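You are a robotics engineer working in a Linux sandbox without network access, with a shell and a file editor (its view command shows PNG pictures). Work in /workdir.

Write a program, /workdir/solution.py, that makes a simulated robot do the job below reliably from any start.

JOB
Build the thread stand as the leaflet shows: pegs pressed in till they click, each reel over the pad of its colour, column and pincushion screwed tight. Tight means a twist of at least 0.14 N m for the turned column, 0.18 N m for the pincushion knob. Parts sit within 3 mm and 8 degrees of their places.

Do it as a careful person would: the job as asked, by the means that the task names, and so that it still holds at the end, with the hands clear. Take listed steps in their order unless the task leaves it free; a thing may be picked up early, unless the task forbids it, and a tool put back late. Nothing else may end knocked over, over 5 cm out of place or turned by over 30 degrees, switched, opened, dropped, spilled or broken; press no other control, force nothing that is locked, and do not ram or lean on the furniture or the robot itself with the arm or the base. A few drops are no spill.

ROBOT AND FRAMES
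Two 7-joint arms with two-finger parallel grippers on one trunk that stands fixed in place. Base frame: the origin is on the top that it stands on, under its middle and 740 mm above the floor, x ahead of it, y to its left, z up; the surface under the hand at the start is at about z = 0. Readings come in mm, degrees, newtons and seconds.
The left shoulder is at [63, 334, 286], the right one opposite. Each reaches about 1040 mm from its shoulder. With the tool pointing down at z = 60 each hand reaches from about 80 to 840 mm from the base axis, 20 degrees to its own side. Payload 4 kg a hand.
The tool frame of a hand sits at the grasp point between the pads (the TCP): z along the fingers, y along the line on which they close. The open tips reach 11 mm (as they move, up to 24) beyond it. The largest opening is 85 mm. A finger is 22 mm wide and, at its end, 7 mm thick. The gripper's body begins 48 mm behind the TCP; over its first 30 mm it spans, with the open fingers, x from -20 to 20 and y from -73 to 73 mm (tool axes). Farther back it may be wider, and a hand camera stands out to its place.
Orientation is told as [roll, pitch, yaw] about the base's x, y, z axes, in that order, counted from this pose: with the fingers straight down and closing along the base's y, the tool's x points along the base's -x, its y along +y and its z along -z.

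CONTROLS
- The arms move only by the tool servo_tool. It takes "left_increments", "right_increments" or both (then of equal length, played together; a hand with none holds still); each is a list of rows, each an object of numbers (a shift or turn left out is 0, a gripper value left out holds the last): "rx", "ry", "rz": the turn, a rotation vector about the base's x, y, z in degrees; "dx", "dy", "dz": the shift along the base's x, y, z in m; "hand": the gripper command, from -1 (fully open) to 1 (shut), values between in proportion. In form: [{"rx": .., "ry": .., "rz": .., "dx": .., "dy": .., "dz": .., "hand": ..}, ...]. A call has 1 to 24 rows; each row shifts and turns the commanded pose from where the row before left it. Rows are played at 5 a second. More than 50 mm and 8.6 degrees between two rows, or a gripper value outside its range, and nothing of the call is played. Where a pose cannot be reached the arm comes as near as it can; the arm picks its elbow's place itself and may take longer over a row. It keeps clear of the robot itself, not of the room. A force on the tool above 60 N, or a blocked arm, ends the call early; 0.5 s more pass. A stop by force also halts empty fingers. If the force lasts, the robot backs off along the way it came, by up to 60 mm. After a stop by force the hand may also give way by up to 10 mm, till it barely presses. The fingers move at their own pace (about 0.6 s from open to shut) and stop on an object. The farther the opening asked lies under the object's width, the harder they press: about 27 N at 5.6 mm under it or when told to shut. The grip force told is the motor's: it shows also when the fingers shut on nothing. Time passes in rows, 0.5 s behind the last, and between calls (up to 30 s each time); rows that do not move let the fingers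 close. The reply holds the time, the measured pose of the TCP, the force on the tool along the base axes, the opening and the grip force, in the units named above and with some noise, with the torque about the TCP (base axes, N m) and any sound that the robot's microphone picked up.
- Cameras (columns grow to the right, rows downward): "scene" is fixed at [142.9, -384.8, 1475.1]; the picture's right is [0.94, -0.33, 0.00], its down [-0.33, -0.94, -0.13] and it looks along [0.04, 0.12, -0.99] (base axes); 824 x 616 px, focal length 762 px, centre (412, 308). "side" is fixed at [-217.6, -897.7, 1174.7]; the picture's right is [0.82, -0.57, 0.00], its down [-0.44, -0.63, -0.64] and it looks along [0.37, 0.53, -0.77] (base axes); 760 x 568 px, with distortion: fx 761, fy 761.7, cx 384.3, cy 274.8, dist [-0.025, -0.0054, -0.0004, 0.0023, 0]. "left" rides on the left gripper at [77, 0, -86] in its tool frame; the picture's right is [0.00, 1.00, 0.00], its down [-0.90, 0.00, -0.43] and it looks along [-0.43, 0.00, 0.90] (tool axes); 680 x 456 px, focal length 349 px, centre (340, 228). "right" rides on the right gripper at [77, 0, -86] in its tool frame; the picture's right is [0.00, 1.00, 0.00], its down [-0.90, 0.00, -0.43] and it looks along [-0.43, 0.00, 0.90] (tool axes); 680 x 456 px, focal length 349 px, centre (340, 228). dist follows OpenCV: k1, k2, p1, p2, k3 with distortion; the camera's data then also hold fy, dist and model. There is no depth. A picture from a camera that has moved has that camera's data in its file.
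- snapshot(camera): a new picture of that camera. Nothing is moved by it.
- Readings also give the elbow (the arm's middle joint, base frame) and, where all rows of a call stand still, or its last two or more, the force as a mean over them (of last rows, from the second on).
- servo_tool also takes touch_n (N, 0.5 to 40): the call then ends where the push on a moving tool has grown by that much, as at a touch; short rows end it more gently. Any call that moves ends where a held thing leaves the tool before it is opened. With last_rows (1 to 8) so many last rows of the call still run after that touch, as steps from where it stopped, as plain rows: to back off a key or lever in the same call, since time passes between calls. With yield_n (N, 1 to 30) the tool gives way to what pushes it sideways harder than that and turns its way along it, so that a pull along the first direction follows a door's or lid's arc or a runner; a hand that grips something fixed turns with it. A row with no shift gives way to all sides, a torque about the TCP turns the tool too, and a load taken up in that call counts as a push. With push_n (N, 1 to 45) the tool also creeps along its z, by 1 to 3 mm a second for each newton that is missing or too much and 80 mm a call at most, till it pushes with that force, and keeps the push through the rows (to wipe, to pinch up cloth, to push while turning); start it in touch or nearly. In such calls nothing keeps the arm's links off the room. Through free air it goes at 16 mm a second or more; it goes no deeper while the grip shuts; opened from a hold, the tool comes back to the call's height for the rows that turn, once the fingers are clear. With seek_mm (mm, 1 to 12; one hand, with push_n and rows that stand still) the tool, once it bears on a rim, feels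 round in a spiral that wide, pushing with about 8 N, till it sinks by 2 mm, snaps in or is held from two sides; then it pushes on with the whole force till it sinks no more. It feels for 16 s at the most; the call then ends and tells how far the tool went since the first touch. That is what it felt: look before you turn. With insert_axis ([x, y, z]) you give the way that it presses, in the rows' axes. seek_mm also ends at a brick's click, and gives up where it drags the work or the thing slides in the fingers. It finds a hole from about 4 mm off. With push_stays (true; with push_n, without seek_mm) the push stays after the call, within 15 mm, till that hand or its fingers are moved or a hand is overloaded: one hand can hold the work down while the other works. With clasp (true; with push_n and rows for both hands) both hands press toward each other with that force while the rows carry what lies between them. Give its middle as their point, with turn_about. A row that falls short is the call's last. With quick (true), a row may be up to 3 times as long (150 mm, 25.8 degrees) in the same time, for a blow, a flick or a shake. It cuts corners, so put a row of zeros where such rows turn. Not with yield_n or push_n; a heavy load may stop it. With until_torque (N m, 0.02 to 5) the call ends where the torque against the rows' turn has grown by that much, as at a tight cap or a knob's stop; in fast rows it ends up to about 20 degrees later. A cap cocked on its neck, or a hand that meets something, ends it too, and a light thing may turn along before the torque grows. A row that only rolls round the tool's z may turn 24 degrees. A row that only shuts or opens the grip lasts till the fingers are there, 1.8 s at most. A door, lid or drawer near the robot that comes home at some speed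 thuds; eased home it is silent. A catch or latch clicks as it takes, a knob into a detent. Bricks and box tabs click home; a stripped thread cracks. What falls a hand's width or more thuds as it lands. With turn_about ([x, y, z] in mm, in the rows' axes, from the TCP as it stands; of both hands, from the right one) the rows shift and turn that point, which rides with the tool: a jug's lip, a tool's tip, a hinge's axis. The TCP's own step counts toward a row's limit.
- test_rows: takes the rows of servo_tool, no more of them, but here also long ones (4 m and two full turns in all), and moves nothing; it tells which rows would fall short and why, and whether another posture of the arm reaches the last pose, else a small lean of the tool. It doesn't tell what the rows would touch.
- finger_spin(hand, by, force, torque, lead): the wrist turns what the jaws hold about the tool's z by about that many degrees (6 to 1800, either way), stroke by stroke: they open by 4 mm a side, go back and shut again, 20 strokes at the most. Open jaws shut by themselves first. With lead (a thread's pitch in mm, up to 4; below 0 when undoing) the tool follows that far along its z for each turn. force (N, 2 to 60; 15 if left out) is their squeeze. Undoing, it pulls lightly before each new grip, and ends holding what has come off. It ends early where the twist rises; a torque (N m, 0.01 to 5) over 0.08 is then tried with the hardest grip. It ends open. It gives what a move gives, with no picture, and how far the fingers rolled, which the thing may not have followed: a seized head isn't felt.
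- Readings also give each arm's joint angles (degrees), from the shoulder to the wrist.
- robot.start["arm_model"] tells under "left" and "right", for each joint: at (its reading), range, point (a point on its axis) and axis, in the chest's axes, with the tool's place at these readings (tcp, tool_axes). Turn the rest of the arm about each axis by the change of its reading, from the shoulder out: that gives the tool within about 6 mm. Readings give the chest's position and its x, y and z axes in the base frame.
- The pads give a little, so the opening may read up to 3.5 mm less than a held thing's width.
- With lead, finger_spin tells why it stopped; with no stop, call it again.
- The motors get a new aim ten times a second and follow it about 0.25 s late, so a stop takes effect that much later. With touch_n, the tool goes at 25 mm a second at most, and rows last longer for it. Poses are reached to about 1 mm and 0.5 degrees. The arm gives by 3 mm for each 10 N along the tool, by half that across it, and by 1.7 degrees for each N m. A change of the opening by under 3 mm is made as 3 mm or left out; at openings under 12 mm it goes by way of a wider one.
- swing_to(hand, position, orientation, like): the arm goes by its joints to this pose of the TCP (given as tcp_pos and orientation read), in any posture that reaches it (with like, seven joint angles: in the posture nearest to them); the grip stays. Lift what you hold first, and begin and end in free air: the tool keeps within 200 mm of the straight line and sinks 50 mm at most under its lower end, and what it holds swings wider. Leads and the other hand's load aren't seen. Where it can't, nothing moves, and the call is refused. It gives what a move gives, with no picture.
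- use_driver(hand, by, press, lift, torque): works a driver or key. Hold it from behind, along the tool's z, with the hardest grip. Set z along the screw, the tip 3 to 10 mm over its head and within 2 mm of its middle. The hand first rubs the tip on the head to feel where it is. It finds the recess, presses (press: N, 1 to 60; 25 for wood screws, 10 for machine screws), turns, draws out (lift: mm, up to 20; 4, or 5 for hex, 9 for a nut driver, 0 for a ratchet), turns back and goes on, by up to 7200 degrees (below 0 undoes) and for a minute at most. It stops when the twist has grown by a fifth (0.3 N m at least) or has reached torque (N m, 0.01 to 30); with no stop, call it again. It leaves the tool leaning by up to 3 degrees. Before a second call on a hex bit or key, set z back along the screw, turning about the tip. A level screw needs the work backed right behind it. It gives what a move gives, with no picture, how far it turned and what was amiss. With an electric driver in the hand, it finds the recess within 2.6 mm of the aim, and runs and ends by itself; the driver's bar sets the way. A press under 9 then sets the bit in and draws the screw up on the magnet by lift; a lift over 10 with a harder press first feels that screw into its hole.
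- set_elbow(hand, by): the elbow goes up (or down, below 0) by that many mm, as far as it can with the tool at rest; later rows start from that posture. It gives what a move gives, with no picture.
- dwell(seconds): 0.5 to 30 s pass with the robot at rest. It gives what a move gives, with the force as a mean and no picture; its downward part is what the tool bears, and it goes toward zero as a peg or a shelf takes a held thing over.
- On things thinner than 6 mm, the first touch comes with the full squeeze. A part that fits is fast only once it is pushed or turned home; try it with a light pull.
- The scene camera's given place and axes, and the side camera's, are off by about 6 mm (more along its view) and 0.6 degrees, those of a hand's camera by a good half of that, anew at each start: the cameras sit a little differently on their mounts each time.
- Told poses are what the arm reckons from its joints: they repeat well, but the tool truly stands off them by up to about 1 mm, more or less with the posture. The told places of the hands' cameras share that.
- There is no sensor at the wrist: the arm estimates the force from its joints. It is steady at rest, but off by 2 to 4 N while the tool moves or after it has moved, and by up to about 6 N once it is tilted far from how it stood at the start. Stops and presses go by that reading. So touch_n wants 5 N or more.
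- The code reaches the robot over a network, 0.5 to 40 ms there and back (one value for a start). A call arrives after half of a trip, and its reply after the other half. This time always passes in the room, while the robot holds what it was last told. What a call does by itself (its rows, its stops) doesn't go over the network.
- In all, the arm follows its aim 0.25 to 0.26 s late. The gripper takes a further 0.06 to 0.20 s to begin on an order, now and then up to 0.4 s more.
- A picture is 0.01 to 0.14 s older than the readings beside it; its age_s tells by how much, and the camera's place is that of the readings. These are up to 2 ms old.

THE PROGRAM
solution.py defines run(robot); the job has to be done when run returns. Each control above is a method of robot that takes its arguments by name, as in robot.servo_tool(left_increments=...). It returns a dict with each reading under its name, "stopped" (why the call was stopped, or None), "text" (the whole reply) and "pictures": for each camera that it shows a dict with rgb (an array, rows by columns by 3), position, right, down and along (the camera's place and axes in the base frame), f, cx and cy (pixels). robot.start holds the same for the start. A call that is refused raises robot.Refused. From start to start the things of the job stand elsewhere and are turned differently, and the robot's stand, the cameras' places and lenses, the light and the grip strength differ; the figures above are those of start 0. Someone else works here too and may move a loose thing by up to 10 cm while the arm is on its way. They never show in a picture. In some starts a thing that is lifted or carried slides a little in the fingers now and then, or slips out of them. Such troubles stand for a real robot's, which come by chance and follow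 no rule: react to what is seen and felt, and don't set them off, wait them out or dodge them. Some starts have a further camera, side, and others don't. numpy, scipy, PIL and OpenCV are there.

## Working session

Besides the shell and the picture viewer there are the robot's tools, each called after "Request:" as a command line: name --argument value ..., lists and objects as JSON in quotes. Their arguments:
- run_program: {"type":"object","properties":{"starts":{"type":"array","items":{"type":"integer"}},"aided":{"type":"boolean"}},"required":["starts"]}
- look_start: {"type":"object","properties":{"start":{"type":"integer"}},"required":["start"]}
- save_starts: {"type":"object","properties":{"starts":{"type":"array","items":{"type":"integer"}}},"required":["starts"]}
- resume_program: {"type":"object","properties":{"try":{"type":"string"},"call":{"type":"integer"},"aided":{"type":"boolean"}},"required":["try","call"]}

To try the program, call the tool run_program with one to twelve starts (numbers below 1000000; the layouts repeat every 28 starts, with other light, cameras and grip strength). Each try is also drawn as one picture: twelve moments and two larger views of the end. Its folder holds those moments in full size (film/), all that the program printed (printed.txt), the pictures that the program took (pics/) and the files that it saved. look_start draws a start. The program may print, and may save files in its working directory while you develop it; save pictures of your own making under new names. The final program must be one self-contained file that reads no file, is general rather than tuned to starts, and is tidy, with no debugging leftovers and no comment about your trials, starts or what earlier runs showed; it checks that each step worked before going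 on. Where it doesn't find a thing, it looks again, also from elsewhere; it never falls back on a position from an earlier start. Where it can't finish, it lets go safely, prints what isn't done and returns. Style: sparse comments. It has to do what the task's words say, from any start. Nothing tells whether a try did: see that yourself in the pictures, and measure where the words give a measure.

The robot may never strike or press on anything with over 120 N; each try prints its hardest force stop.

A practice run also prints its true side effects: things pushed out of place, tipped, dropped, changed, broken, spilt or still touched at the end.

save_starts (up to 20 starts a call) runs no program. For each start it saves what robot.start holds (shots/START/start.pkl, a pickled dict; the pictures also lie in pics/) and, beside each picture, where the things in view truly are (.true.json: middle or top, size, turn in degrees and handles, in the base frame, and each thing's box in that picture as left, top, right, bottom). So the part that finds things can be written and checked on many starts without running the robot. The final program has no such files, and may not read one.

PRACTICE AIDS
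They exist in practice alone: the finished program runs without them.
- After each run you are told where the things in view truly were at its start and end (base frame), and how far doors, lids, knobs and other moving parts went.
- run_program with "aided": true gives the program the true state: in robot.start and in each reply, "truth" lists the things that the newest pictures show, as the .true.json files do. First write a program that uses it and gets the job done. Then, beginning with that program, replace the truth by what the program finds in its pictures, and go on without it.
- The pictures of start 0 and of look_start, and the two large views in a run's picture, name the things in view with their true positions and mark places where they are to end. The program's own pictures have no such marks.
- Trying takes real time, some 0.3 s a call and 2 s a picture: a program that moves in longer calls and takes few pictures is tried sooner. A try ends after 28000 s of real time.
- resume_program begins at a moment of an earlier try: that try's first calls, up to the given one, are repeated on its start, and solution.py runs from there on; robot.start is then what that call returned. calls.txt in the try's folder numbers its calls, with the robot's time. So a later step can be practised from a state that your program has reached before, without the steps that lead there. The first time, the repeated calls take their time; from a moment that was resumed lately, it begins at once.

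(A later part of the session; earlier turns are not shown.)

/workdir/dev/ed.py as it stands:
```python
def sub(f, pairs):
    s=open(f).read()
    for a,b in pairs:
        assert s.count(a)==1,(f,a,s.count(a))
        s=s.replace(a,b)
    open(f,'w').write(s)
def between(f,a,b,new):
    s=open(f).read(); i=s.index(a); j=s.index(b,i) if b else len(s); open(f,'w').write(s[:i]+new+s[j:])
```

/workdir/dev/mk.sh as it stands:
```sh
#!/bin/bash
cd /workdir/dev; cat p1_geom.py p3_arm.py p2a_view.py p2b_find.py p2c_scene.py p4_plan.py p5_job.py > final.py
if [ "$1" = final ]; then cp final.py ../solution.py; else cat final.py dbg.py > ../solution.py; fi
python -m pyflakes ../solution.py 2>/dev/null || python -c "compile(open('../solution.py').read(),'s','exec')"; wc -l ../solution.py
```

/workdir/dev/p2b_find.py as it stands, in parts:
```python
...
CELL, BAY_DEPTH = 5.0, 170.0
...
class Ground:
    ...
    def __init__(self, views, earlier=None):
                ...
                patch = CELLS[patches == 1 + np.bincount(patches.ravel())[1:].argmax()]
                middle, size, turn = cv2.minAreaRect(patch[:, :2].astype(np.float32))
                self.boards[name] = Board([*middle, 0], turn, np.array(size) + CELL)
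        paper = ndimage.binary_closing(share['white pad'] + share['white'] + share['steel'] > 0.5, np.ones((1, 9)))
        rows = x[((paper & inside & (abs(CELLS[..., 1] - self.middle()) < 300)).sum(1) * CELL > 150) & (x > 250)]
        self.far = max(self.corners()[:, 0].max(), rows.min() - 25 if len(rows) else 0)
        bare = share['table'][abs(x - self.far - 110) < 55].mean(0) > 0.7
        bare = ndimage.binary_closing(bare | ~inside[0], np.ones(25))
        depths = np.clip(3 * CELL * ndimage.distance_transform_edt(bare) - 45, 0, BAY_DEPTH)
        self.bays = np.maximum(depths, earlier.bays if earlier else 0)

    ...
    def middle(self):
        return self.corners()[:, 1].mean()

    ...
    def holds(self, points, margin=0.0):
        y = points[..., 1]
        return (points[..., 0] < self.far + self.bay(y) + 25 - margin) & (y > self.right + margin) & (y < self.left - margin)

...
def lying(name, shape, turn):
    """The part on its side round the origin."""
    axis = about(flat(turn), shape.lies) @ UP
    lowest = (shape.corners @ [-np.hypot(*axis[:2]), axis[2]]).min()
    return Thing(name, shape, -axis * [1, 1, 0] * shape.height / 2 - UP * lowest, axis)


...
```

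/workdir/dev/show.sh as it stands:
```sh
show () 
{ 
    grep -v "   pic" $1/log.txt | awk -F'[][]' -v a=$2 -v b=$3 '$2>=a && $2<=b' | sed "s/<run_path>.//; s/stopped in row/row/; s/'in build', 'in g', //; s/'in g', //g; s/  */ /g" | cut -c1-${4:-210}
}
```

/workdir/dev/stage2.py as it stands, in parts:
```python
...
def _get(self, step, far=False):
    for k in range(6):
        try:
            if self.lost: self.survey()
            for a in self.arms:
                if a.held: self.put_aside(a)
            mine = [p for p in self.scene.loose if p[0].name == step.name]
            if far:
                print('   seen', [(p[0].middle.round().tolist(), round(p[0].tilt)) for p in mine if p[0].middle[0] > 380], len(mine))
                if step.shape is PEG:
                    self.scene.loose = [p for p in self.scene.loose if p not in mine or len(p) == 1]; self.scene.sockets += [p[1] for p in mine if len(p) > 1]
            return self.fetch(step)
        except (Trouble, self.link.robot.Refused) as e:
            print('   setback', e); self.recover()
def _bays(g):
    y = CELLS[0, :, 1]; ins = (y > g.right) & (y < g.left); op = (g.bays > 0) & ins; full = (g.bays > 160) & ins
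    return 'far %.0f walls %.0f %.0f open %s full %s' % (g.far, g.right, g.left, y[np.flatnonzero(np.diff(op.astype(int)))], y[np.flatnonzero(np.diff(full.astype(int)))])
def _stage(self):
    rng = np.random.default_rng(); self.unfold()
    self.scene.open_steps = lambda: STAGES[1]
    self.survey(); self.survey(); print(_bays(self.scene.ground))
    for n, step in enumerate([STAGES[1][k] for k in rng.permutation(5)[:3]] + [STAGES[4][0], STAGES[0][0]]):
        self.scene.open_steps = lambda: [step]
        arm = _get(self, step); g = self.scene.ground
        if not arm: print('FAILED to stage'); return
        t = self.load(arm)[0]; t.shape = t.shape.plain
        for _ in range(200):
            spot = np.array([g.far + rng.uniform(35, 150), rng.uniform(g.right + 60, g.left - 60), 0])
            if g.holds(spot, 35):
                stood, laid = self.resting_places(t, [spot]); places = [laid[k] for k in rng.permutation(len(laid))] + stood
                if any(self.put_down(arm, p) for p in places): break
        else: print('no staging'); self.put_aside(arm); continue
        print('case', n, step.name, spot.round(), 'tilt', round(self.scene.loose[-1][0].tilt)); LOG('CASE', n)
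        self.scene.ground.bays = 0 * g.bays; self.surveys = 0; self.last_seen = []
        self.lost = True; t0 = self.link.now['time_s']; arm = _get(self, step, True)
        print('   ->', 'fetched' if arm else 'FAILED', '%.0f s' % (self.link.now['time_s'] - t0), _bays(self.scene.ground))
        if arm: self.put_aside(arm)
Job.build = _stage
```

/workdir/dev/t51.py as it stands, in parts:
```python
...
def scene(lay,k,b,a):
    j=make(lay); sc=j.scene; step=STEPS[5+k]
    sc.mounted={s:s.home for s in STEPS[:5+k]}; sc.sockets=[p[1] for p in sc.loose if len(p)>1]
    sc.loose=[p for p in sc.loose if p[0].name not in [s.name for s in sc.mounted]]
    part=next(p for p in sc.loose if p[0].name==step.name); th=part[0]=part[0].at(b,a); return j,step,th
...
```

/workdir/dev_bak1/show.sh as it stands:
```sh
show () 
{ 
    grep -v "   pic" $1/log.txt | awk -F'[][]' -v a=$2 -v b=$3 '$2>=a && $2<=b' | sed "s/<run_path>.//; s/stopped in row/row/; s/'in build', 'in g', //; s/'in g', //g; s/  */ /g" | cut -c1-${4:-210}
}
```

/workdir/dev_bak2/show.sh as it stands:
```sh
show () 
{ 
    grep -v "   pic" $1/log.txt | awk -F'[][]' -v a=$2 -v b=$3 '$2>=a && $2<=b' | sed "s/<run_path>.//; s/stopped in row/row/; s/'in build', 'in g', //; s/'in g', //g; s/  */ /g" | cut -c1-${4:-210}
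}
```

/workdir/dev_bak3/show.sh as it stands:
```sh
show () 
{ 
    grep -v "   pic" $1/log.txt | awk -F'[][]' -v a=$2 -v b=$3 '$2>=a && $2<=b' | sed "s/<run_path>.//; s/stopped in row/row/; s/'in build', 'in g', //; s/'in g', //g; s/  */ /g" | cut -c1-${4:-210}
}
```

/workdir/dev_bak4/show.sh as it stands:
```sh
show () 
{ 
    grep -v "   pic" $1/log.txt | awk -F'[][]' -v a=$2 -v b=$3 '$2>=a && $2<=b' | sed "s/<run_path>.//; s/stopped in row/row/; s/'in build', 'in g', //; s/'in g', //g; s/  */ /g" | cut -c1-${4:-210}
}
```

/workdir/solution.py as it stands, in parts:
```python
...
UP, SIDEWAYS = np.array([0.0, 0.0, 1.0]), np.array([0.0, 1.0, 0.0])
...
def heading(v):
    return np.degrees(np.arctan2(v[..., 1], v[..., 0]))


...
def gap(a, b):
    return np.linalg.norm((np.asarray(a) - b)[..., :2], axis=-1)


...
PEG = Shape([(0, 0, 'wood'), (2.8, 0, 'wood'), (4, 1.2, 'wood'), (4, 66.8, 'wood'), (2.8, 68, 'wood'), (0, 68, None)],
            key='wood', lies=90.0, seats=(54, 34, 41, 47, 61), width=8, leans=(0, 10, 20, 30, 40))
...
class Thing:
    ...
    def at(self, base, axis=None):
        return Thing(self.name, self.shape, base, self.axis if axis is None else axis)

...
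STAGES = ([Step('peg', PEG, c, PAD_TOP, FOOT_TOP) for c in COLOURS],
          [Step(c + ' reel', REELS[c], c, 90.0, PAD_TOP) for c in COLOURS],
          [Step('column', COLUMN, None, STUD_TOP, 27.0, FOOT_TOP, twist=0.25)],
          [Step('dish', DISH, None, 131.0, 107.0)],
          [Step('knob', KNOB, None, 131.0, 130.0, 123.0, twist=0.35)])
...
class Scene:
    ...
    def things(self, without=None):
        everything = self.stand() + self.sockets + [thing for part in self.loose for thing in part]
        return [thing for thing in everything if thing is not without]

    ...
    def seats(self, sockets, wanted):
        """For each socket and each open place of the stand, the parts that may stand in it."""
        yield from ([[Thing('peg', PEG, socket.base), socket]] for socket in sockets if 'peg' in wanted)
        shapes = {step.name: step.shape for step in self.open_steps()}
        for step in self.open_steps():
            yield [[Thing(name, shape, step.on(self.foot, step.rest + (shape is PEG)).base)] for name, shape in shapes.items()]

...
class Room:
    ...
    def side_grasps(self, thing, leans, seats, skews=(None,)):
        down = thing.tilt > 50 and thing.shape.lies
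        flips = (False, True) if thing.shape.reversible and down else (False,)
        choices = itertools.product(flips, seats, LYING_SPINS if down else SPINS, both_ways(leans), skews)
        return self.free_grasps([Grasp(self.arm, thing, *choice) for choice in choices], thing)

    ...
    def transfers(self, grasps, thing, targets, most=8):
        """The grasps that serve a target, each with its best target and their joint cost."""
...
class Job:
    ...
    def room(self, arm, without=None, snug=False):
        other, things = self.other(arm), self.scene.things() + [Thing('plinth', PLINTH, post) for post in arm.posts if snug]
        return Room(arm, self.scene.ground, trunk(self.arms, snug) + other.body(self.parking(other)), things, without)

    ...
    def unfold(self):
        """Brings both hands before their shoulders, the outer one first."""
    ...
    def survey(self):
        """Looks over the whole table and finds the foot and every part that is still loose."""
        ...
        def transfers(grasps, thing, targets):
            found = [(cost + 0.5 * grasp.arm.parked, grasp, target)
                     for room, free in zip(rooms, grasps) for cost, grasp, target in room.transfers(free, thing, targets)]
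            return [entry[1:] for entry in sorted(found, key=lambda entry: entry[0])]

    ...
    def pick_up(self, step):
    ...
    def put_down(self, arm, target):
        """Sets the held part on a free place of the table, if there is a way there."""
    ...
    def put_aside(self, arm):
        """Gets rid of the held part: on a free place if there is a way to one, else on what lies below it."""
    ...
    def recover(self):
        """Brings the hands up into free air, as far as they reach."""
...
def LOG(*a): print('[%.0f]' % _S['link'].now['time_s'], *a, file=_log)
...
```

Request:
run_program --starts '[331,332,310,326]' --aided true

```text
start 331: the program ran to its end; ended at 850 s after 512 calls; force stops 0; side effects: none; picture: runs/040_start331/film.png
truly, at the start (base frame, mm): thread stand foot middle [226.0, 189.0, 18.0], turned -94.0 degrees; red cotton reel middle [298.0, 389.0, 31.0], turned -77.0 degrees; yellow cotton reel middle [159.0, 529.0, 31.0], turned -145.0 degrees; green cotton reel middle [290.0, 559.0, 31.0], turned 66.0 degrees; blue cotton reel middle [107.0, 431.0, 23.0], turned -69.0 degrees; white cotton reel middle [193.0, 475.0, 31.0], turned 13.0 degrees; pin dish middle [264.0, -238.0, 13.0], turned -39.0 degrees; wooden peg middle [175.0, 20.0, 42.0], turned -90.0 degrees; wooden peg middle [175.0, -30.0, 42.0], turned -90.0 degrees; wooden peg middle [175.0, -80.0, 42.0], turned -90.0 degrees; wooden peg middle [175.0, -130.0, 42.0], turned -90.0 degrees; wooden peg middle [175.0, -180.0, 42.0], turned -90.0 degrees; turned column middle [250.0, 20.0, 63.0], turned -90.0 degrees; pincushion knob middle [281.0, -111.0, 33.0], turned 107.0 degrees; thread stand leaflet middle [547.0, 99.0,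 133.0], turned -91.0 degrees; thread stand board middle [280.0, -80.0, 12.0], turned -90.0 degrees
truly, at the end (base frame, mm): thread stand foot middle [226.0, 189.0, 18.0], turned -94.0 degrees; red cotton reel middle [298.0, 389.0, 31.0], turned -77.0 degrees; yellow cotton reel middle [346.0, 726.0, 23.0], turned 154.0 degrees; green cotton reel middle [345.0, 626.0, 23.0], turned 125.0 degrees; blue cotton reel middle [107.0, 431.0, 23.0], turned -69.0 degrees; white cotton reel middle [245.0, 627.0, 23.0], turned 27.0 degrees; pin dish middle [264.0, -238.0, 13.0], turned -38.0 degrees; wooden peg middle [175.0, 20.0, 42.0], turned -90.0 degrees; wooden peg middle [175.0, -30.0, 42.0], turned -90.0 degrees; wooden peg middle [175.0, -80.0, 42.0], turned -90.0 degrees; wooden peg middle [175.0, -130.0, 42.0], turned -90.0 degrees; wooden peg middle [175.0, -180.0, 42.0], turned -90.0 degrees; turned column middle [250.0, 20.0, 63.0], turned -90.0 degrees; pincushion knob middle [346.0, 101.0, 25.0], turned 150.0 degrees; reel board middle [280.0, 450.0, 9.0], turned -90.0 degrees; thread stand board middle [280.0, -80.0, 12.0], turned -90.0 degrees
far 425 walls -455 825 open [-455. -180.  340.  820.] full [-455. -230.  390.  820.]
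case 0 green reel [482. 554.   0.] tilt 0
   seen [] 0
   setback the green reel is not to be seen
   seen [([482.0, 555.0, 23.0], 0)] 1
   -> fetched 130 s far 425 walls -455 830 open [-455. -175.  340.  825.] full [-455. -225.  390.  825.]
case 1 yellow reel [573. 590.   0.] tilt 0
   seen [] 0
   setback the yellow reel is not to be seen
   seen [([574.0, 591.0, 23.0], 0)] 1
   -> fetched 135 s far 425 walls -455 830 open [-455. -175.  340.  825.] full [-455. -225.  390.  825.]
case 2 white reel [519. 420.   0.] tilt 0
   seen [] 0
   setback the white reel is not to be seen
   seen [([519.0, 420.0, 22.0], 1)] 1
   -> fetched 136 s far 425 walls -455 830 open [-455. -175.  340.  825.] full [-455. -225.  390.  825.]
case 3 knob [482. 437.   0.] tilt 0
   seen [] 0
   setback the knob is not to be seen
   seen [([482.0, 438.0, 25.0], 1)] 1
   -> fetched 122 s far 425 walls -455 830 open [-455. -175.  340.  825.] full [-455. -225.  390.  825.]
no staging
Not done: peg in the red pad, peg in the yellow pad, peg in the green pad, peg in the blue pad, peg in the white pad, red reel, yellow reel, green reel, blue reel, white reel, column, dish, knob.
sim 850 s, real 820 s

start 332: the program ran to its end; ended at 901 s after 570 calls; force stops 0; side effects: none; picture: runs/040_start332/film.png
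truly, at the start (base frame, mm): thread stand foot middle [236.0, 235.0, 18.0], turned 109.0 degrees; red cotton reel middle [255.0, 594.0, 31.0], turned 88.0 degrees; yellow cotton reel middle [114.0, 506.0, 31.0], turned -71.0 degrees; green cotton reel middle [191.0, 514.0, 31.0], turned 131.0 degrees; blue cotton reel middle [28.0, 440.0, 23.0], turned 83.0 degrees; white cotton reel middle [50.0, 599.0, 23.0], turned 96.0 degrees; pin dish middle [215.0, -108.0, 16.0], turned -90.0 degrees; wooden peg middle [125.0, 70.0, 42.0], turned -90.0 degrees; wooden peg middle [125.0, 20.0, 42.0], turned -90.0 degrees; wooden peg middle [125.0, -30.0, 42.0], turned -90.0 degrees; wooden peg middle [125.0, -80.0, 42.0], turned -90.0 degrees; wooden peg middle [125.0, -130.0, 42.0], turned -90.0 degrees; turned column middle [200.0, 70.0, 63.0], turned -90.0 degrees; pincushion knob middle [308.0, -121.0, 33.0], turned 76.0 degrees; thread stand leaflet middle [478.0, 319.0, 133.0], turned -88.0 degrees; reel board middle [225.0, 516.0, 9.0], turned -91.0 degrees
truly, at the end (base frame, mm): thread stand foot middle [236.0, 235.0, 18.0], turned 109.0 degrees; red cotton reel middle [255.0, 594.0, 31.0], turned 88.0 degrees; yellow cotton reel middle [114.0, 506.0, 31.0], turned -71.0 degrees; green cotton reel middle [246.0, 775.0, 23.0], turned 118.0 degrees; blue cotton reel middle [489.0, -187.0, 23.0], turned 139.0 degrees; white cotton reel middle [294.0, 700.0, 23.0], turned 109.0 degrees; pin dish middle [215.0, -108.0, 16.0], turned -90.0 degrees; wooden peg middle [125.0, 70.0, 42.0], turned -90.0 degrees; wooden peg middle [125.0, 20.0, 42.0], turned -90.0 degrees; wooden peg middle [125.0, -30.0, 42.0], turned -90.0 degrees; wooden peg middle [125.0, -80.0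, 42.0], turned -90.0 degrees; wooden peg middle [125.0, -130.0, 42.0], turned -90.0 degrees; turned column middle [200.0, 70.0, 63.0], turned -90.0 degrees; pincushion knob middle [450.0, -100.0, 25.0], turned 41.0 degrees; reel board middle [225.0, 516.0, 9.0], turned -91.0 degrees; thread stand leaflet middle [478.0, 319.0, 133.0], turned -88.0 degrees
far 362 walls -405 875 open [-405.   25.  545.  725.  765.  870.] full [-405.  -25.  595.  675.  815.  870.]
case 0 blue reel [ 489. -188.    0.] tilt 0
   seen [([490.0, -187.0, 23.0], 1)] 1
   setback the blue reel is out of reach
   seen [([490.0, -187.0, 23.0], 1)] 1
   -> fetched 103 s far 362 walls -405 875 open [-405.   25.  545.  725.] full [-405.  -25.  595.  675.]
case 1 white reel [398. -55.   0.] tilt 0
   seen [] 0
   setback the white reel is not to be seen
   seen [([399.0, -53.0, 23.0], 0)] 1
   -> fetched 136 s far 362 walls -410 875 open [-410.   25.  545.  725.] full [-410.  -25.  595.  675.]
case 2 green reel [421. 613.   0.] tilt 0
   seen [] 0
   setback the green reel is not to be seen
   seen [([421.0, 614.0, 23.0], 2)] 1
   -> fetched 121 s far 362 walls -410 880 open [-410.   25.  545.  725.] full [-410.  -25.  595.  675.]
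case 3 knob [ 450. -101.    0.] tilt 0
   seen [] 0
   setback the knob is not to be seen
   seen [([451.0, -100.0, 25.0], 0)] 1
   -> fetched 121 s far 362 walls -410 880 open [-410.   25.  545.  725.] full [-410.  -25.  595.  675.]
no staging
Not done: peg in the red pad, peg in the yellow pad, peg in the green pad, peg in the blue pad, peg in the white pad, red reel, yellow reel, green reel, blue reel, white reel, column, dish, knob.
sim 901 s, real 887 s

start 310: the program ran to its end; ended at 983 s after 595 calls; force stops 0; side effects: none; picture: runs/040_start310/film.png
truly, at the start (base frame, mm): thread stand foot middle [292.0, -70.0, 18.0], turned 73.0 degrees; red cotton reel middle [359.0, 211.0, 31.0], turned -113.0 degrees; yellow cotton reel middle [160.0, 235.0, 23.0], turned 95.0 degrees; green cotton reel middle [377.0, 280.0, 31.0], turned 133.0 degrees; blue cotton reel middle [157.0, 174.0, 15.0], turned 78.0 degrees; white cotton reel middle [164.0, 298.0, 15.0], turned -95.0 degrees; pin dish middle [302.0, -451.0, 16.0], turned -89.0 degrees; wooden peg middle [225.0, -230.0, 42.0], turned -90.0 degrees; wooden peg middle [225.0, -280.0, 42.0], turned -90.0 degrees; wooden peg middle [225.0, -330.0, 42.0], turned -90.0 degrees; wooden peg middle [225.0, -380.0, 42.0], turned -90.0 degrees; wooden peg middle [225.0, -430.0, 42.0], turned -90.0 degrees; turned column middle [300.0, -230.0, 63.0], turned -90.0 degrees; pincushion knob middle [391.0, -220.0, 33.0], turned -128.0 degrees; thread stand board middle [330.0, -330.0, 12.0], turned -90.0 degrees; thread stand leaflet middle [603.0, -21.0, 133.0], turned -84.0 degrees
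truly, at the end (base frame, mm): thread stand foot middle [292.0, -70.0, 18.0], turned 73.0 degrees; red cotton reel middle [359.0, 211.0, 31.0], turned -113.0 degrees; yellow cotton reel middle [421.0, -526.0, 23.0], turned 17.0 degrees; green cotton reel middle [271.0, -600.0, 23.0], turned -30.0 degrees; blue cotton reel middle [157.0, 174.0, 15.0], turned 78.0 degrees; white cotton reel middle [371.0, -600.0, 23.0], turned -104.0 degrees; pin dish middle [302.0, -451.0, 16.0], turned -89.0 degrees; wooden peg middle [225.0, -230.0, 42.0], turned -97.0 degrees; wooden peg middle [225.0, -280.0, 42.0], turned -90.0 degrees; wooden peg middle [225.0, -330.0, 42.0], turned -90.0 degrees; wooden peg middle [225.0, -380.0, 42.0], turned -90.0 degrees; wooden peg middle [225.0, -430.0, 42.0], turned -90.0 degrees; turned column middle [300.0, -230.0, 63.0], turned -90.0 degrees; pincushion knob middle [421.0, -150.0, 25.0], turned -121.0 degrees; thread stand board middle [330.0, -330.0, 12.0], turned -90.0 degrees; reel board middle [330.0, 200.0, 9.0], turned -90.0 degrees
far 480 walls -705 580 open [-705. -310.  210.  575.] full [-705. -360.  260.  575.]
case 0 yellow reel [ 547. -404.    0.] tilt 0
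   seen [] 0
   setback the yellow reel is not to be seen
   seen [([547.0, -404.0, 23.0], 1)] 1
   -> fetched 139 s far 480 walls -705 580 open [-705. -310.  210.  575.] full [-705. -360.  260.  575.]
case 1 white reel [ 587. -575.    0.] tilt 0
   seen [] 0
   setback the white reel is not to be seen
   seen [([587.0, -572.0, 24.0], 1)] 1
   -> fetched 146 s far 480 walls -705 580 open [-705. -310.  210.  575.] full [-705. -360.  260.  575.]
case 2 green reel [ 580. -618.    0.] tilt 0
   seen [] 0
   setback the green reel is not to be seen
   seen [([581.0, -617.0, 23.0], 1)] 1
   -> fetched 144 s far 480 walls -705 580 open [-705. -310.  210.  575.] full [-705. -360.  260.  575.]
case 3 knob [ 537. -374.    0.] tilt 0
   seen [] 0
   setback the knob is not to be seen
   seen [([538.0, -374.0, 26.0], 0)] 1
   -> fetched 151 s far 480 walls -705 580 open [-705. -310.  210.  575.] full [-705. -360.  260.  575.]
no staging
Not done: peg in the red pad, peg in the yellow pad, peg in the green pad, peg in the blue pad, peg in the white pad, red reel, yellow reel, green reel, blue reel, white reel, column, dish, knob.
sim 983 s, real 972 s

start 326: the program ran to its end; ended at 693 s after 394 calls; force stops 0; side effects: none; picture: runs/040_start326/film.png
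truly, at the start (base frame, mm): thread stand foot middle [223.0, -23.0, 18.0], turned -72.0 degrees; red cotton reel middle [324.0, 148.0, 31.0], turned 176.0 degrees; yellow cotton reel middle [218.0, 276.0, 31.0], turned 18.0 degrees; green cotton reel middle [234.0, 436.0, 15.0], turned -7.0 degrees; blue cotton reel middle [78.0, 239.0, 23.0], turned -67.0 degrees; white cotton reel middle [130.0, 391.0, 26.0], turned 91.0 degrees; pin dish middle [259.0, -314.0, 16.0], turned 89.0 degrees; wooden peg middle [175.0, -180.0, 42.0], turned -90.0 degrees; wooden peg middle [175.0, -230.0, 42.0], turned -90.0 degrees; wooden peg middle [175.0, -280.0, 42.0], turned -90.0 degrees; wooden peg middle [175.0, -330.0, 42.0], turned -90.0 degrees; wooden peg middle [175.0, -380.0, 42.0], turned -90.0 degrees; turned column middle [250.0, -180.0, 63.0], turned -90.0 degrees; pincushion knob middle [364.0, -179.0, 33.0], turned -164.0 degrees; thread stand leaflet middle [546.0, 69.0, 133.0], turned -88.0 degrees; thread stand board middle [280.0, -280.0, 12.0], turned -90.0 degrees
truly, at the end (base frame, mm): thread stand foot middle [223.0, -23.0, 18.0], turned -72.0 degrees; red cotton reel middle [324.0, 148.0, 31.0], turned 176.0 degrees; yellow cotton reel middle [345.0, -525.0, 23.0], turned 117.0 degrees; green cotton reel middle [533.0, -562.0, 16.0], turned -122.0 degrees; blue cotton reel middle [78.0, 239.0, 23.0], turned -67.0 degrees; white cotton reel middle [130.0, 391.0, 26.0], turned 91.0 degrees; pin dish middle [259.0, -314.0, 16.0], turned 89.0 degrees; wooden peg middle [175.0, -180.0, 42.0], turned -90.0 degrees; wooden peg middle [175.0, -230.0, 42.0], turned -90.0 degrees; wooden peg middle [175.0, -280.0, 42.0], turned -90.0 degrees; wooden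 peg middle [175.0, -330.0, 42.0], turned -90.0 degrees; wooden peg middle [175.0, -380.0, 42.0], turned -90.0 degrees; turned column middle [250.0, -180.0, 63.0], turned -90.0 degrees; pincushion knob middle [364.0, -179.0, 33.0], turned -164.0 degrees; thread stand board middle [280.0, -280.0, 12.0], turned -90.0 degrees; reel board middle [280.0, 250.0, 9.0], turned -90.0 degrees
far 425 walls -655 630 open [-655. -220.  315.  625.] full [-655. -270.  365.  625.]
case 0 yellow reel [ 511. -530.    0.] tilt 0
   seen [] 0
   setback the yellow reel is not to be seen
   seen [([511.0, -531.0, 23.0], 0)] 1
   -> fetched 150 s far 425 walls -655 630 open [-655. -220.  315.  625.] full [-655. -270.  365.  625.]
case 1 green reel [ 544. -441.    0.] tilt 0
   seen [] 0
   setback the green reel is not to be seen
   seen [([544.0, -442.0, 23.0], 0)] 1
   -> fetched 151 s far 425 walls -655 630 open [-655. -220.  315.  625.] full [-655. -270.  365.  625.]
aces(thing, self.free_spots(thing), drop), [])):
           ~~~~~~~~~~~~~^^^^^^^^^^^^
  File "solution.py", line 2087, in g
    r = f(*a, **k)
  File "solution.py", line 1774, in put_down
    spin = self.carry(arm, target, 45.0)
  File "solution.py", line 2087, in g
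    r = f(*a, **k)
  File "solution.py", line 1759, in carry
    if self.go(arm, (pose[0] + UP * clearance, pose[1]), onward=[pose]):
       ~~~~~~~^^^^^^^^^^^^^^^^^^^^^^^^^^^^^^^^^^^^^^^^^^^^^^^^^^^^^^^^^
  File "solution.py", line 1506, in go
    arm.travel(poses, opening)
    ~~~~~~~~~~^^^^^^^^^^^^^^^^
  File "solution.py", line 474, in travel
    self.travel(poses[i:i + 8], opening)
    ~~~~~~~~~~~^^^^^^^^^^^^^^^^^^^^^^^^^
  File "solution.py", line 480, in travel
    raise Stopped(f'the {self.name} arm {stopped.split(";")[0]}')
<run_path>.Stopped: the right arm stopped in row 5 (right hand): the held thing left the tool

sim 693 s, real 695 s
```

```bash
cd /workdir/dev; python - <<'E'
from ed import *
sub('p2b_find.py',[('np.clip(3 * CELL * ndimage.distance_transform_edt(bare) - 45, 0, BAY_DEPTH)','np.clip(2 * CELL * ndimage.distance_transform_edt(bare) - 40, 0, BAY_DEPTH)')])
between('stage2.py','def _stage(self):','Job.build = _stage','''def _stage(self):
    rng = np.random.default_rng(); self.unfold()
    self.scene.open_steps = lambda: STAGES[1]
    self.survey(); self.survey(); print(_bays(self.scene.ground))
    for n, step in enumerate([STAGES[0][0], STAGES[0][1]] + [STAGES[1][k] for k in rng.permutation(5)[:2]] + [STAGES[2][0]]):
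      try:
        self.scene.open_steps = lambda: [step]
        if self.lost: self.survey()
        g = self.scene.ground
        parts = [p for p in self.scene.loose if p[0].name == step.name and p[0].tilt < 20 and (len(p) > 1 or step.shape is not PEG)]
        if not parts: print('no part'); continue
        part = parts[rng.integers(len(parts))]
        rooms = [self.room(x, part[0]) for x in self.arms]
        free = [sum((r.side_grasps(part[0], (l,), step.shape.seats[:1]) for l in (40, 50, 60)), []) for r in rooms]
        for _ in range(150):
            spot = np.array([g.far + rng.uniform(35, 150), rng.uniform(g.right + 60, g.left - 60), 0])
            if not g.holds(spot, 35) or any(gap(spot, o.middle) < 90 for o in self.scene.things()): continue
            t = lying(step.name, step.shape, rng.uniform(0, 360)); t = t.at(t.base + spot + UP * 5)
            plan = [(part, gr, t) for r, f in zip(rooms, free) for _, gr, _ in r.transfers(f, part[0], [t], 3)]
            if not plan: continue
            self.options = lambda step: plan
            try: got = self.pick_up(step)
            finally: del self.options
            if got: break
        else: print('no staging', step.name); continue
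        if not self.put_down(got[0], t): print('not laid'); self.put_aside(got[0]); continue
        print('case', n, step.name, spot.round(), 'heading', round(heading(t.axis))); LOG('CASE', n)
        self.scene.ground.bays = 0 * g.bays; self.surveys = 0; self.last_seen = []
        self.lost = True; t0 = self.link.now['time_s']; arm = _get(self, step, True)
        print('   ->', 'fetched' if arm else 'FAILED', '%.0f s' % (self.link.now['time_s'] - t0))
        if arm: self.put_aside(arm)
      except (Trouble, self.link.robot.Refused) as e:
        print('   staging', e); self.recover(); self.lost = True
''')
sub('stage2.py',[("p not in mine or len(p) == 1]; self.scene.sockets += [p[1] for p in mine if len(p) > 1]","p not in mine or p[0].middle[0] > self.scene.ground.far]; self.scene.sockets += [p[1] for p in mine if len(p) > 1]")])
E
./mk.sh; cat stage2.py >> ../solution.py; python -m py_compile ../solution.py
```

```text
2120 ../solution.py
```

Request:
run_program --starts '[359,360,338,354]' --aided true

```text
start 359: the program ran to its end; ended at 789 s after 467 calls; force stops 0; side effects: none; picture: runs/041_start359/film.png
truly, at the start (base frame, mm): thread stand foot middle [226.0, 189.0, 18.0], turned -94.0 degrees; red cotton reel middle [298.0, 389.0, 31.0], turned -77.0 degrees; yellow cotton reel middle [159.0, 529.0, 31.0], turned -145.0 degrees; green cotton reel middle [290.0, 559.0, 31.0], turned 66.0 degrees; blue cotton reel middle [107.0, 431.0, 23.0], turned -69.0 degrees; white cotton reel middle [193.0, 475.0, 31.0], turned 13.0 degrees; pin dish middle [264.0, -238.0, 13.0], turned -38.0 degrees; wooden peg middle [175.0, 20.0, 42.0], turned -90.0 degrees; wooden peg middle [175.0, -30.0, 42.0], turned -90.0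 degrees; wooden peg middle [175.0, -80.0, 42.0], turned -90.0 degrees; wooden peg middle [175.0, -130.0, 42.0], turned -90.0 degrees; wooden peg middle [175.0, -180.0, 42.0], turned -90.0 degrees; turned column middle [250.0, 20.0, 63.0], turned -90.0 degrees; pincushion knob middle [281.0, -111.0, 33.0], turned 107.0 degrees; thread stand leaflet middle [547.0, 100.0, 133.0], turned -90.0 degrees; thread stand board middle [280.0, -80.0, 12.0], turned -90.0 degrees
truly, at the end (base frame, mm): thread stand foot middle [226.0, 189.0, 18.0], turned -94.0 degrees; red cotton reel middle [369.0, 650.0, 23.0], turned 95.0 degrees; yellow cotton reel middle [159.0, 529.0, 31.0], turned -145.0 degrees; green cotton reel middle [290.0, 559.0, 31.0], turned 66.0 degrees; blue cotton reel middle [107.0, 431.0, 23.0], turned -69.0 degrees; white cotton reel middle [345.0, 101.0, 23.0], turned -119.0 degrees; pin dish middle [264.0, -238.0, 13.0], turned -38.0 degrees; wooden peg middle [175.0, 20.0, 42.0], turned -90.0 degrees; wooden peg middle [175.0, -30.0, 42.0], turned -90.0 degrees; wooden peg middle [175.0, -80.0, 42.0], turned -90.0 degrees; wooden peg middle [175.0, -130.0, 42.0], turned -90.0 degrees; wooden peg middle [175.0, -180.0, 42.0], turned -90.0 degrees; turned column middle [371.0, -350.0, 55.0], turned -130.0 degrees; pincushion knob middle [281.0, -111.0, 33.0], turned 107.0 degrees; reel board middle [280.0, 450.0, 9.0], turned -90.0 degrees; thread stand board middle [280.0, -80.0, 12.0], turned -90.0 degrees
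far 425 walls -455 830 open [-455. -185.  350.  825.] full [-455. -265.  430.  825.]
no staging peg
no staging peg
case 2 red reel [486. 486.   0.] heading 84
   seen [] 1
   setback the red reel is not where it was
   seen [([496.0, 486.0, 16.0], 89)] 1
   -> fetched 152 s
case 3 white reel [ 492. -377.    0.] heading 122
   seen [([490.0, -375.0, 16.0], 90)] 1
   setback the white reel is out of reach
   seen [([490.0, -375.0, 16.0], 90)] 1
   -> fetched 108 s
case 4 column [ 505. -381.    0.] heading 95
   seen [] 0
   setback the column is not to be seen
   seen [([509.0, -382.0, 12.0], 91)] 1
   -> fetched 210 s
Not done: peg in the red pad, peg in the yellow pad, peg in the green pad, peg in the blue pad, peg in the white pad, red reel, yellow reel, green reel, blue reel, white reel, column, dish, knob.
sim 789 s, real 748 s

start 360: the program ran to its end; ended at 627 s after 378 calls; force stops 0; side effects: none; picture: runs/041_start360/film.png
truly, at the start (base frame, mm): thread stand foot middle [236.0, 235.0, 18.0], turned 109.0 degrees; red cotton reel middle [255.0, 594.0, 31.0], turned 88.0 degrees; yellow cotton reel middle [113.0, 506.0, 31.0], turned -71.0 degrees; green cotton reel middle [191.0, 515.0, 31.0], turned 131.0 degrees; blue cotton reel middle [28.0, 440.0, 23.0], turned 83.0 degrees; white cotton reel middle [50.0, 599.0, 23.0], turned 96.0 degrees; pin dish middle [215.0, -108.0, 16.0], turned -90.0 degrees; wooden peg middle [125.0, 70.0, 42.0], turned -90.0 degrees; wooden peg middle [125.0, 20.0, 42.0], turned -90.0 degrees; wooden peg middle [125.0, -30.0, 42.0], turned -90.0 degrees; wooden peg middle [125.0, -80.0, 42.0], turned -90.0 degrees; wooden peg middle [125.0, -130.0, 42.0], turned -90.0 degrees;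 turned column middle [200.0, 70.0, 63.0], turned -90.0 degrees; pincushion knob middle [308.0, -121.0, 33.0], turned 76.0 degrees; thread stand leaflet middle [478.0, 320.0, 133.0], turned -88.0 degrees; thread stand board middle [230.0, -30.0, 12.0], turned -90.0 degrees
truly, at the end (base frame, mm): thread stand foot middle [236.0, 235.0, 18.0], turned 109.0 degrees; red cotton reel middle [318.0, 721.0, 16.0], turned 45.0 degrees; yellow cotton reel middle [37.0, 624.0, 31.0], turned -91.0 degrees; green cotton reel middle [203.0, 741.0, 23.0], turned -135.0 degrees; blue cotton reel middle [19.0, 442.0, 23.0], turned 89.0 degrees; white cotton reel middle [-2.0, 627.0, 23.0], turned 143.0 degrees; pin dish middle [215.0, -108.0, 16.0], turned -90.0 degrees; wooden peg middle [125.0, 70.0, 42.0], turned -90.0 degrees; wooden peg middle [125.0, 20.0, 42.0], turned -90.0 degrees; wooden peg middle [125.0, -30.0, 42.0], turned -90.0 degrees; wooden peg middle [125.0, -80.0, 42.0], turned -90.0 degrees; wooden peg middle [125.0, -130.0, 42.0], turned -90.0 degrees; turned column middle [146.0, 775.0, 55.0], turned 156.0 degrees; pincushion knob middle [308.0, -121.0, 33.0], turned 76.0 degrees; reel board middle [142.0, 596.0, 9.0], turned -112.0 degrees; thread stand leaflet middle [400.0, 697.0, 49.0], turned -160.0 degrees
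far 362 walls -405 870 open [-405.   20.  550.  865.] full [-405.  -60.  630.  865.]
no staging peg
no staging peg
case 2 red reel [ 407. -243.    0.] heading 96
   seen [([408.0, -241.0, 16.0], 89)] 1
   setback the red reel is out of reach
   seen [([408.0, -241.0, 16.0], 90)] 1
   -> fetched 105 s
case 3 green reel [417. 604.   0.] heading 149
   seen [] 0
   setback the green reel is not to be seen
   seen [([417.0, 605.0, 16.0], 90)] 1
   -> fetched 138 s
case 4 column [ 459. -155.    0.] heading -176
   seen [([460.0, -154.0, 12.0], 90)] 1
   -> fetched 93 s
Not done: peg in the red pad, peg in the yellow pad, peg in the green pad, peg in the blue pad, peg in the white pad, red reel, yellow reel, green reel, blue reel, white reel, column, dish, knob.
sim 627 s, real 610 s

start 338: the program ran to its end; ended at 396 s after 232 calls; force stops 0; side effects: none; picture: runs/041_start338/film.png
truly, at the start (base frame, mm): thread stand foot middle [292.0, -70.0, 18.0], turned 73.0 degrees; red cotton reel middle [359.0, 211.0, 31.0], turned -113.0 degrees; yellow cotton reel middle [160.0, 235.0, 23.0], turned 95.0 degrees; green cotton reel middle [377.0, 280.0, 31.0], turned 133.0 degrees; blue cotton reel middle [157.0, 174.0, 15.0], turned 78.0 degrees; white cotton reel middle [164.0, 298.0, 15.0], turned -95.0 degrees; pin dish middle [302.0, -451.0, 16.0], turned -89.0 degrees; wooden peg middle [225.0, -230.0, 42.0], turned -90.0 degrees; wooden peg middle [225.0, -280.0, 42.0], turned -90.0 degrees; wooden peg middle [225.0, -330.0, 42.0], turned -90.0 degrees; wooden peg middle [225.0, -380.0, 42.0], turned -90.0 degrees; wooden peg middle [225.0, -430.0, 42.0], turned -90.0 degrees; turned column middle [300.0, -230.0, 63.0], turned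 -90.0 degrees; pincushion knob middle [391.0, -220.0, 33.0], turned -128.0 degrees; thread stand leaflet middle [603.0, -21.0, 133.0], turned -84.0 degrees; thread stand board middle [330.0, -330.0, 12.0], turned -90.0 degrees
truly, at the end (base frame, mm): thread stand foot middle [239.0, -31.0, 18.0], turned 70.0 degrees; red cotton reel middle [359.0, 211.0, 31.0], turned -113.0 degrees; yellow cotton reel middle [160.0, 235.0, 23.0], turned 95.0 degrees; green cotton reel middle [377.0, 280.0, 31.0], turned 133.0 degrees; blue cotton reel middle [157.0, 174.0, 15.0], turned 78.0 degrees; white cotton reel middle [164.0, 298.0, 15.0], turned -95.0 degrees; pin dish middle [302.0, -451.0, 16.0], turned -89.0 degrees; wooden peg middle [225.0, -230.0, 42.0], turned -90.0 degrees; wooden peg middle [225.0, -280.0, 42.0], turned -90.0 degrees; wooden peg middle [225.0, -330.0, 42.0], turned -90.0 degrees; wooden peg middle [225.0, -380.0, 42.0], turned -90.0 degrees; wooden peg middle [225.0, -430.0, 42.0], turned -90.0 degrees; turned column middle [420.0, 24.0, 55.0], turned 34.0 degrees; pincushion knob middle [391.0, -220.0, 33.0], turned -128.0 degrees; thread stand board middle [330.0, -330.0, 12.0], turned -90.0 degrees; reel board middle [330.0, 200.0, 9.0], turned -90.0 degrees
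far 480 walls -705 580 open [-705. -315.  215.  575.] full [-705. -395.  295.  575.]
no staging peg
no staging peg
no part
no part
case 4 column [ 587. -596.    0.] heading 101
   seen [] 0
   setback the column is not to be seen
   seen [([588.0, -597.0, 12.0], 90)] 1
   -> fetched 195 s
Not done: peg in the red pad, peg in the yellow pad, peg in the green pad, peg in the blue pad, peg in the white pad, red reel, yellow reel, green reel, blue reel, white reel, column, dish, knob.
sim 396 s, real 390 s

start 354: the program ran to its end; ended at 860 s after 493 calls; force stops 0; side effects: none; picture: runs/041_start354/film.png
truly, at the start (base frame, mm): thread stand foot middle [223.0, -24.0, 18.0], turned -72.0 degrees; red cotton reel middle [324.0, 148.0, 31.0], turned 176.0 degrees; yellow cotton reel middle [218.0, 276.0, 31.0], turned 18.0 degrees; green cotton reel middle [234.0, 436.0, 15.0], turned -7.0 degrees; blue cotton reel middle [78.0, 239.0, 23.0], turned -67.0 degrees; white cotton reel middle [130.0, 391.0, 26.0], turned 91.0 degrees; pin dish middle [259.0, -314.0, 16.0], turned 89.0 degrees; wooden peg middle [175.0, -180.0, 42.0], turned -90.0 degrees; wooden peg middle [175.0, -230.0, 42.0], turned -90.0 degrees; wooden peg middle [175.0, -280.0, 42.0], turned -90.0 degrees; wooden peg middle [175.0, -330.0, 42.0], turned -90.0 degrees; wooden peg middle [175.0, -380.0, 42.0], turned -90.0 degrees; turned column middle [250.0, -180.0, 63.0], turned -90.0 degrees; pincushion knob middle [364.0, -179.0, 33.0], turned -164.0 degrees; thread stand leaflet middle [546.0, 68.0, 133.0], turned -88.0 degrees; reel board middle [280.0, 250.0, 9.0], turned -90.0 degrees
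truly, at the end (base frame, mm): thread stand foot middle [223.0, -24.0, 18.0], turned -72.0 degrees; red cotton reel middle [324.0, 148.0, 31.0], turned 176.0 degrees; yellow cotton reel middle [218.0, 276.0, 31.0], turned 18.0 degrees; green cotton reel middle [234.0, 436.0, 15.0], turned -7.0 degrees; blue cotton reel middle [272.0, -524.0, 23.0], turned -8.0 degrees; white cotton reel middle [347.0, -474.0, 23.0], turned 90.0 degrees; pin dish middle [259.0, -314.0, 16.0], turned 89.0 degrees; wooden peg middle [175.0, -180.0, 42.0], turned -90.0 degrees; wooden peg middle [175.0, -230.0, 42.0], turned -90.0 degrees; wooden peg middle [175.0, -280.0, 42.0], turned -90.0 degrees; wooden peg middle [175.0, -330.0, 42.0], turned -90.0 degrees; wooden peg middle [175.0, -380.0, 42.0], turned -90.0 degrees; turned column middle [344.0, 425.0, 55.0], turned -174.0 degrees; pincushion knob middle [364.0, -179.0, 33.0], turned -164.0 degrees; thread stand board middle [280.0, -280.0, 12.0], turned -90.0 degrees; reel board middle [280.0, 250.0, 9.0], turned -90.0 degrees
far 425 walls -655 630 open [-655. -220.  320.  625.] full [-655. -305.  400.  625.]
no staging peg
no staging peg
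case 2 white reel [ 543. -476.    0.] heading 112
   seen [] 0
   setback the white reel is not to be seen
   seen [([538.0, -478.0, 16.0], 90)] 1
   -> fetched 179 s
case 3 blue reel [525. 524.   0.] heading -129
   seen [] 0
   setback the blue reel is not to be seen
   seen [([526.0, 523.0, 16.0], 90)] 1
   -> fetched 164 s
case 4 column [ 559. -432.    0.] heading 151
   seen [] 0
   setback the column is not to be seen
   seen [([559.0, -433.0, 12.0], 90)] 1
   -> fetched 223 s
Not done: peg in the red pad, peg in the yellow pad, peg in the green pad, peg in the blue pad, peg in the white pad, red reel, yellow reel, green reel, blue reel, white reel, column, dish, knob.
sim 860 s, real 819 s
```

View /workdir/runs/041_start360/film.png

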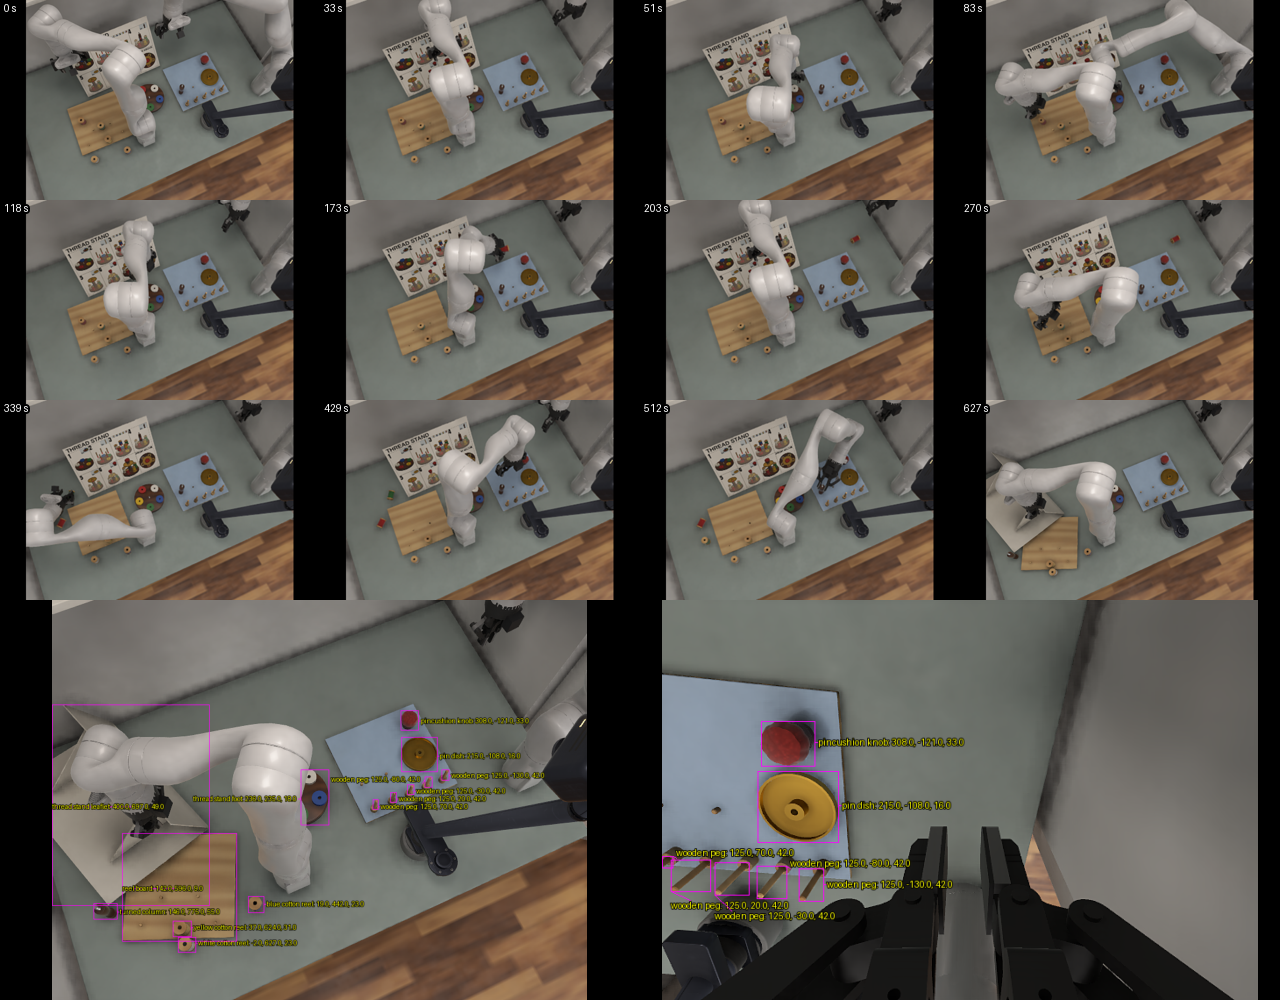

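```bash
cd /workdir; source dev/show.sh; show runs/041_start360 380 640 190 | tail -70
```

```text
[397] parts 12 red[293, 696, 16]/90 yel[114, 506, 31]/1 whi[50, 600, 23]/0 blu[27, 440, 23]/1 col[200, 71, 62]/0 kno[310, -120, 33]/1 dis[216, -107, 16]/0 peg[125, 70, 42]/0 peg[125, 21, 42]
[397] TROUBLE Trouble: the green reel is not to be seen ['in _get', 'in fetch', 'in pick_up', 'in options']
[408] SURVEY call 223
[410] #224 swing_to r {} [238.5 245.4 220.2] F [-0.6 -0.4 -1.3] Tz 0.05 w 85.3 
[422] #232 swing_to r {} [ 279.6 -235.5 264.9] F [-1.3 0.3 -0.8] Tz 0.08 w 85.3 
[430] #237 swing_to l {} [205.1 44.8 264.9] F [0.1 0.2 0.3] Tz 0.08 w 84.8 
[444] #248 swing_to l {} [337.7 515. 264.7] F [-0.5 0. 1.5] Tz -0.10 w 84.8 
[450] foot found True foot [235.4 235.5 17.5] t0.0 err [-0.6 0.5 -0.5] tt0 [0.93, 0.93]
[450] parts 13 gre[417, 605, 16]/90 red[293, 697, 16]/90 whi[49, 599, 22]/0 yel[113, 506, 30]/0 blu[26, 440, 22]/0 col[202, 70, 64]/1 kno[309, -120, 33]/0 dis[216, -107, 16]/1 peg[128, 71, 4
[465] grasp left spin 180.0 lean -45 False 32 q [-74. 44. -8. 111. -56. 50. 146.]
[465] refit green reel [417.2 605.2 14.9] t90.4 err [ 0.2 0.2 -0.1] tt90 S0.93 moved [ 0.3 -0.1 -0.7] 2
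[469] #261 servo_tool l {'touch_n': 7.0} [402.6 613.2 25. ] F [-0.7 0.7 2.1] Tz 0.09 w 44.7 
[474] put_down [195. 700. 0.] [0. 0. 1.]
[483] #270 set_elbow l {'by': 200} [221.6 688.4 90.2] F [-0.9 0.6 0. ] Tz 0.16 w 30.7 
[485] carried [195. 700. 0.] spin 165.0 w 30.7 q [-91. 45. 15. 109. -54. 68. -21.]
[485] held green reel [196. 700.5 67.6] t0.4 err [ 1. 0.5 -0.4] tt0 base [20.7 0.1 35.1] was [21.1 -0. 34.4] tilt -45.4 S0.94 8
[488] #274 servo_tool l {'touch_n': 5.0} [185. 702.9 39.5] F [-1.2 -1.8 1.9] Tz 0.31 w 30.7 row 7 (left hand): the force on the tool changed by as much as w 
[502] #281 set_elbow l {'by': 200} [328.7 83.8 188.7] F [-0.5 2.3 0.8] Tz 0.12 w 38.0 
[506] #283 set_elbow l {'by': 200} [206.3 62.5 163.1] F [ 0.5 -0.9 1.4] Tz -0.01 w 38.0 
[506] grasp left spin 30.0 lean -50 False 72 q [57. 48. -2. 85. -1. 98. -4.]
[506] refit column [198.8 71.3 61.7] t0.3 err [-1.2 1.3 -1.3] tt0 S0.85 moved [-3. 0.8 -2.1] 2
[511] #286 servo_tool l {'touch_n': 7.0} [203.8 64.1 86.1] F [ 1.4 -0.6 3.2] Tz 0.16 w 38.0 
[513] put_down [ 513.1 -150.4 17.2] [-1. -0.1 0. ]
[518] carried [ 513.1 -150.4 17.2] spin 180.0 w 24.7 q [ 94. 58. 42. 90. 9. 30. -84.]
[518] held column [ 457.9 -154.3 61.8] t90.7 err [-0.1 0.7 -1.2] tt90 base [55.2 -0.8 56.5] was [54.5 0. 57.5] tilt -50.8 S0.87 8
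[521] #292 servo_tool l {'touch_n': 5.0} [ 434.7 -158. 25.7] F [-1.5 1.4 3.6] Tz -0.06 w 24.7 row 7 (left hand): the force on the tool changed by as much as w 
[523] CASE 4
[523] SURVEY call 294
[526] #295 set_elbow l {'by': 200} [ 434.3 -157.3 95.1] F [-1. 0.7 1.1] Tz -0.07 w 38.0 
[545] foot found True foot [235.6 235.8 17.5] t0.0 err [-0.4 0.8 -0.5] tt0 [0.95, 0.95]
[545] parts 13 col[460, -154, 12]/90 whi[50, 599, 23]/0 red[293, 697, 16]/90 gre[194, 701, 23]/1 yel[113, 506, 31]/1 blu[27, 440, 23]/1 kno[309, -120, 33]/1 dis[216, -107, 16]/0 peg[128, 70,
[563] #318 swing_to l {} [200.2 560.1 309.8] F [-1.1 -0.8 2.1] Tz 0.06 w 85.3 
[572] grasp left spin 180.0 lean -60 False 72 q [ 73. 47. 12. 84. 30. 43. -91.]
[572] refit column [ 459. -153.5 9.7] t92.7 err [ 0. 0.5 -3.3] tt90 S0.93 moved [-1.1 0.1 -2.1] 2
[577] #325 servo_tool l {'touch_n': 7.0} [ 435.6 -155.3 27. ] F [-1.1 -0.6 2.3] Tz 0.10 w 37.7 
[579] put_down [145. 775. 0.] [0. 0. 1.]
[591] #332 set_elbow l {'by': 200} [257.2 548.9 166.5] F [-1.2 0. 1.6] Tz 0.16 w 24.7 
[594] #334 set_elbow l {'by': 200} [129.3 775.1 122.3] F [-1.6 -1.3 1.9] Tz 0.11 w 24.7 
[594] carried [145. 775. 0.] spin 180.0 w 24.7 q [-103. 52. 18. 99. -63. 86. -22.]
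[594] held column [145.9 775.5 99.6] t2.8 err [ 0.9 0.5 -0.4] tt3 base [57.4 0.4 55. ] was [59.5 0. 51.9] tilt -57.4 S0.91 8
[597] #337 servo_tool l {'touch_n': 5.0} [129.4 774.6 77.9] F [-0.1 1. 3.4] Tz -0.29 w 24.7 row 7 (left hand): the force on the tool changed by as much as w 
[609] grasp left spin 0.0 lean -10 False 72 q [-70. 30. 4. 96. 9. 57. 69.]
[609] refit column [144.9 775. 54.4] t0.3 err [-0.1 -0. -0.6] tt0 S0.77 moved [-0.1 -0. -0.1] 2
[613] #346 servo_tool l {'touch_n': 7.0} [147. 775.1 83. ] F [0.9 1.7 1.5] Tz 0.10 w 37.7 
[616] put_down [145. 775. 0.] [0. 0. 1.]
[618] carried [145. 775. 0.] spin 0.0 w 24.7 q [-70. 33. 4. 98. 9. 52. 68.]
[618] held column [143.8 774.8 98.3] t0.6 err [-1.2 -0.2 -0.7] tt1 base [11.7 -0.3 83.2] was [12.6 0. 82.5] tilt -10.4 S0.79 8
[621] #352 servo_tool l {'touch_n': 5.0} [148.3 775.1 84.1] F [ 0. -0.3 3.4] Tz 0.07 w 24.7 row 8 (left hand): the force on the tool changed by as much as w 
```

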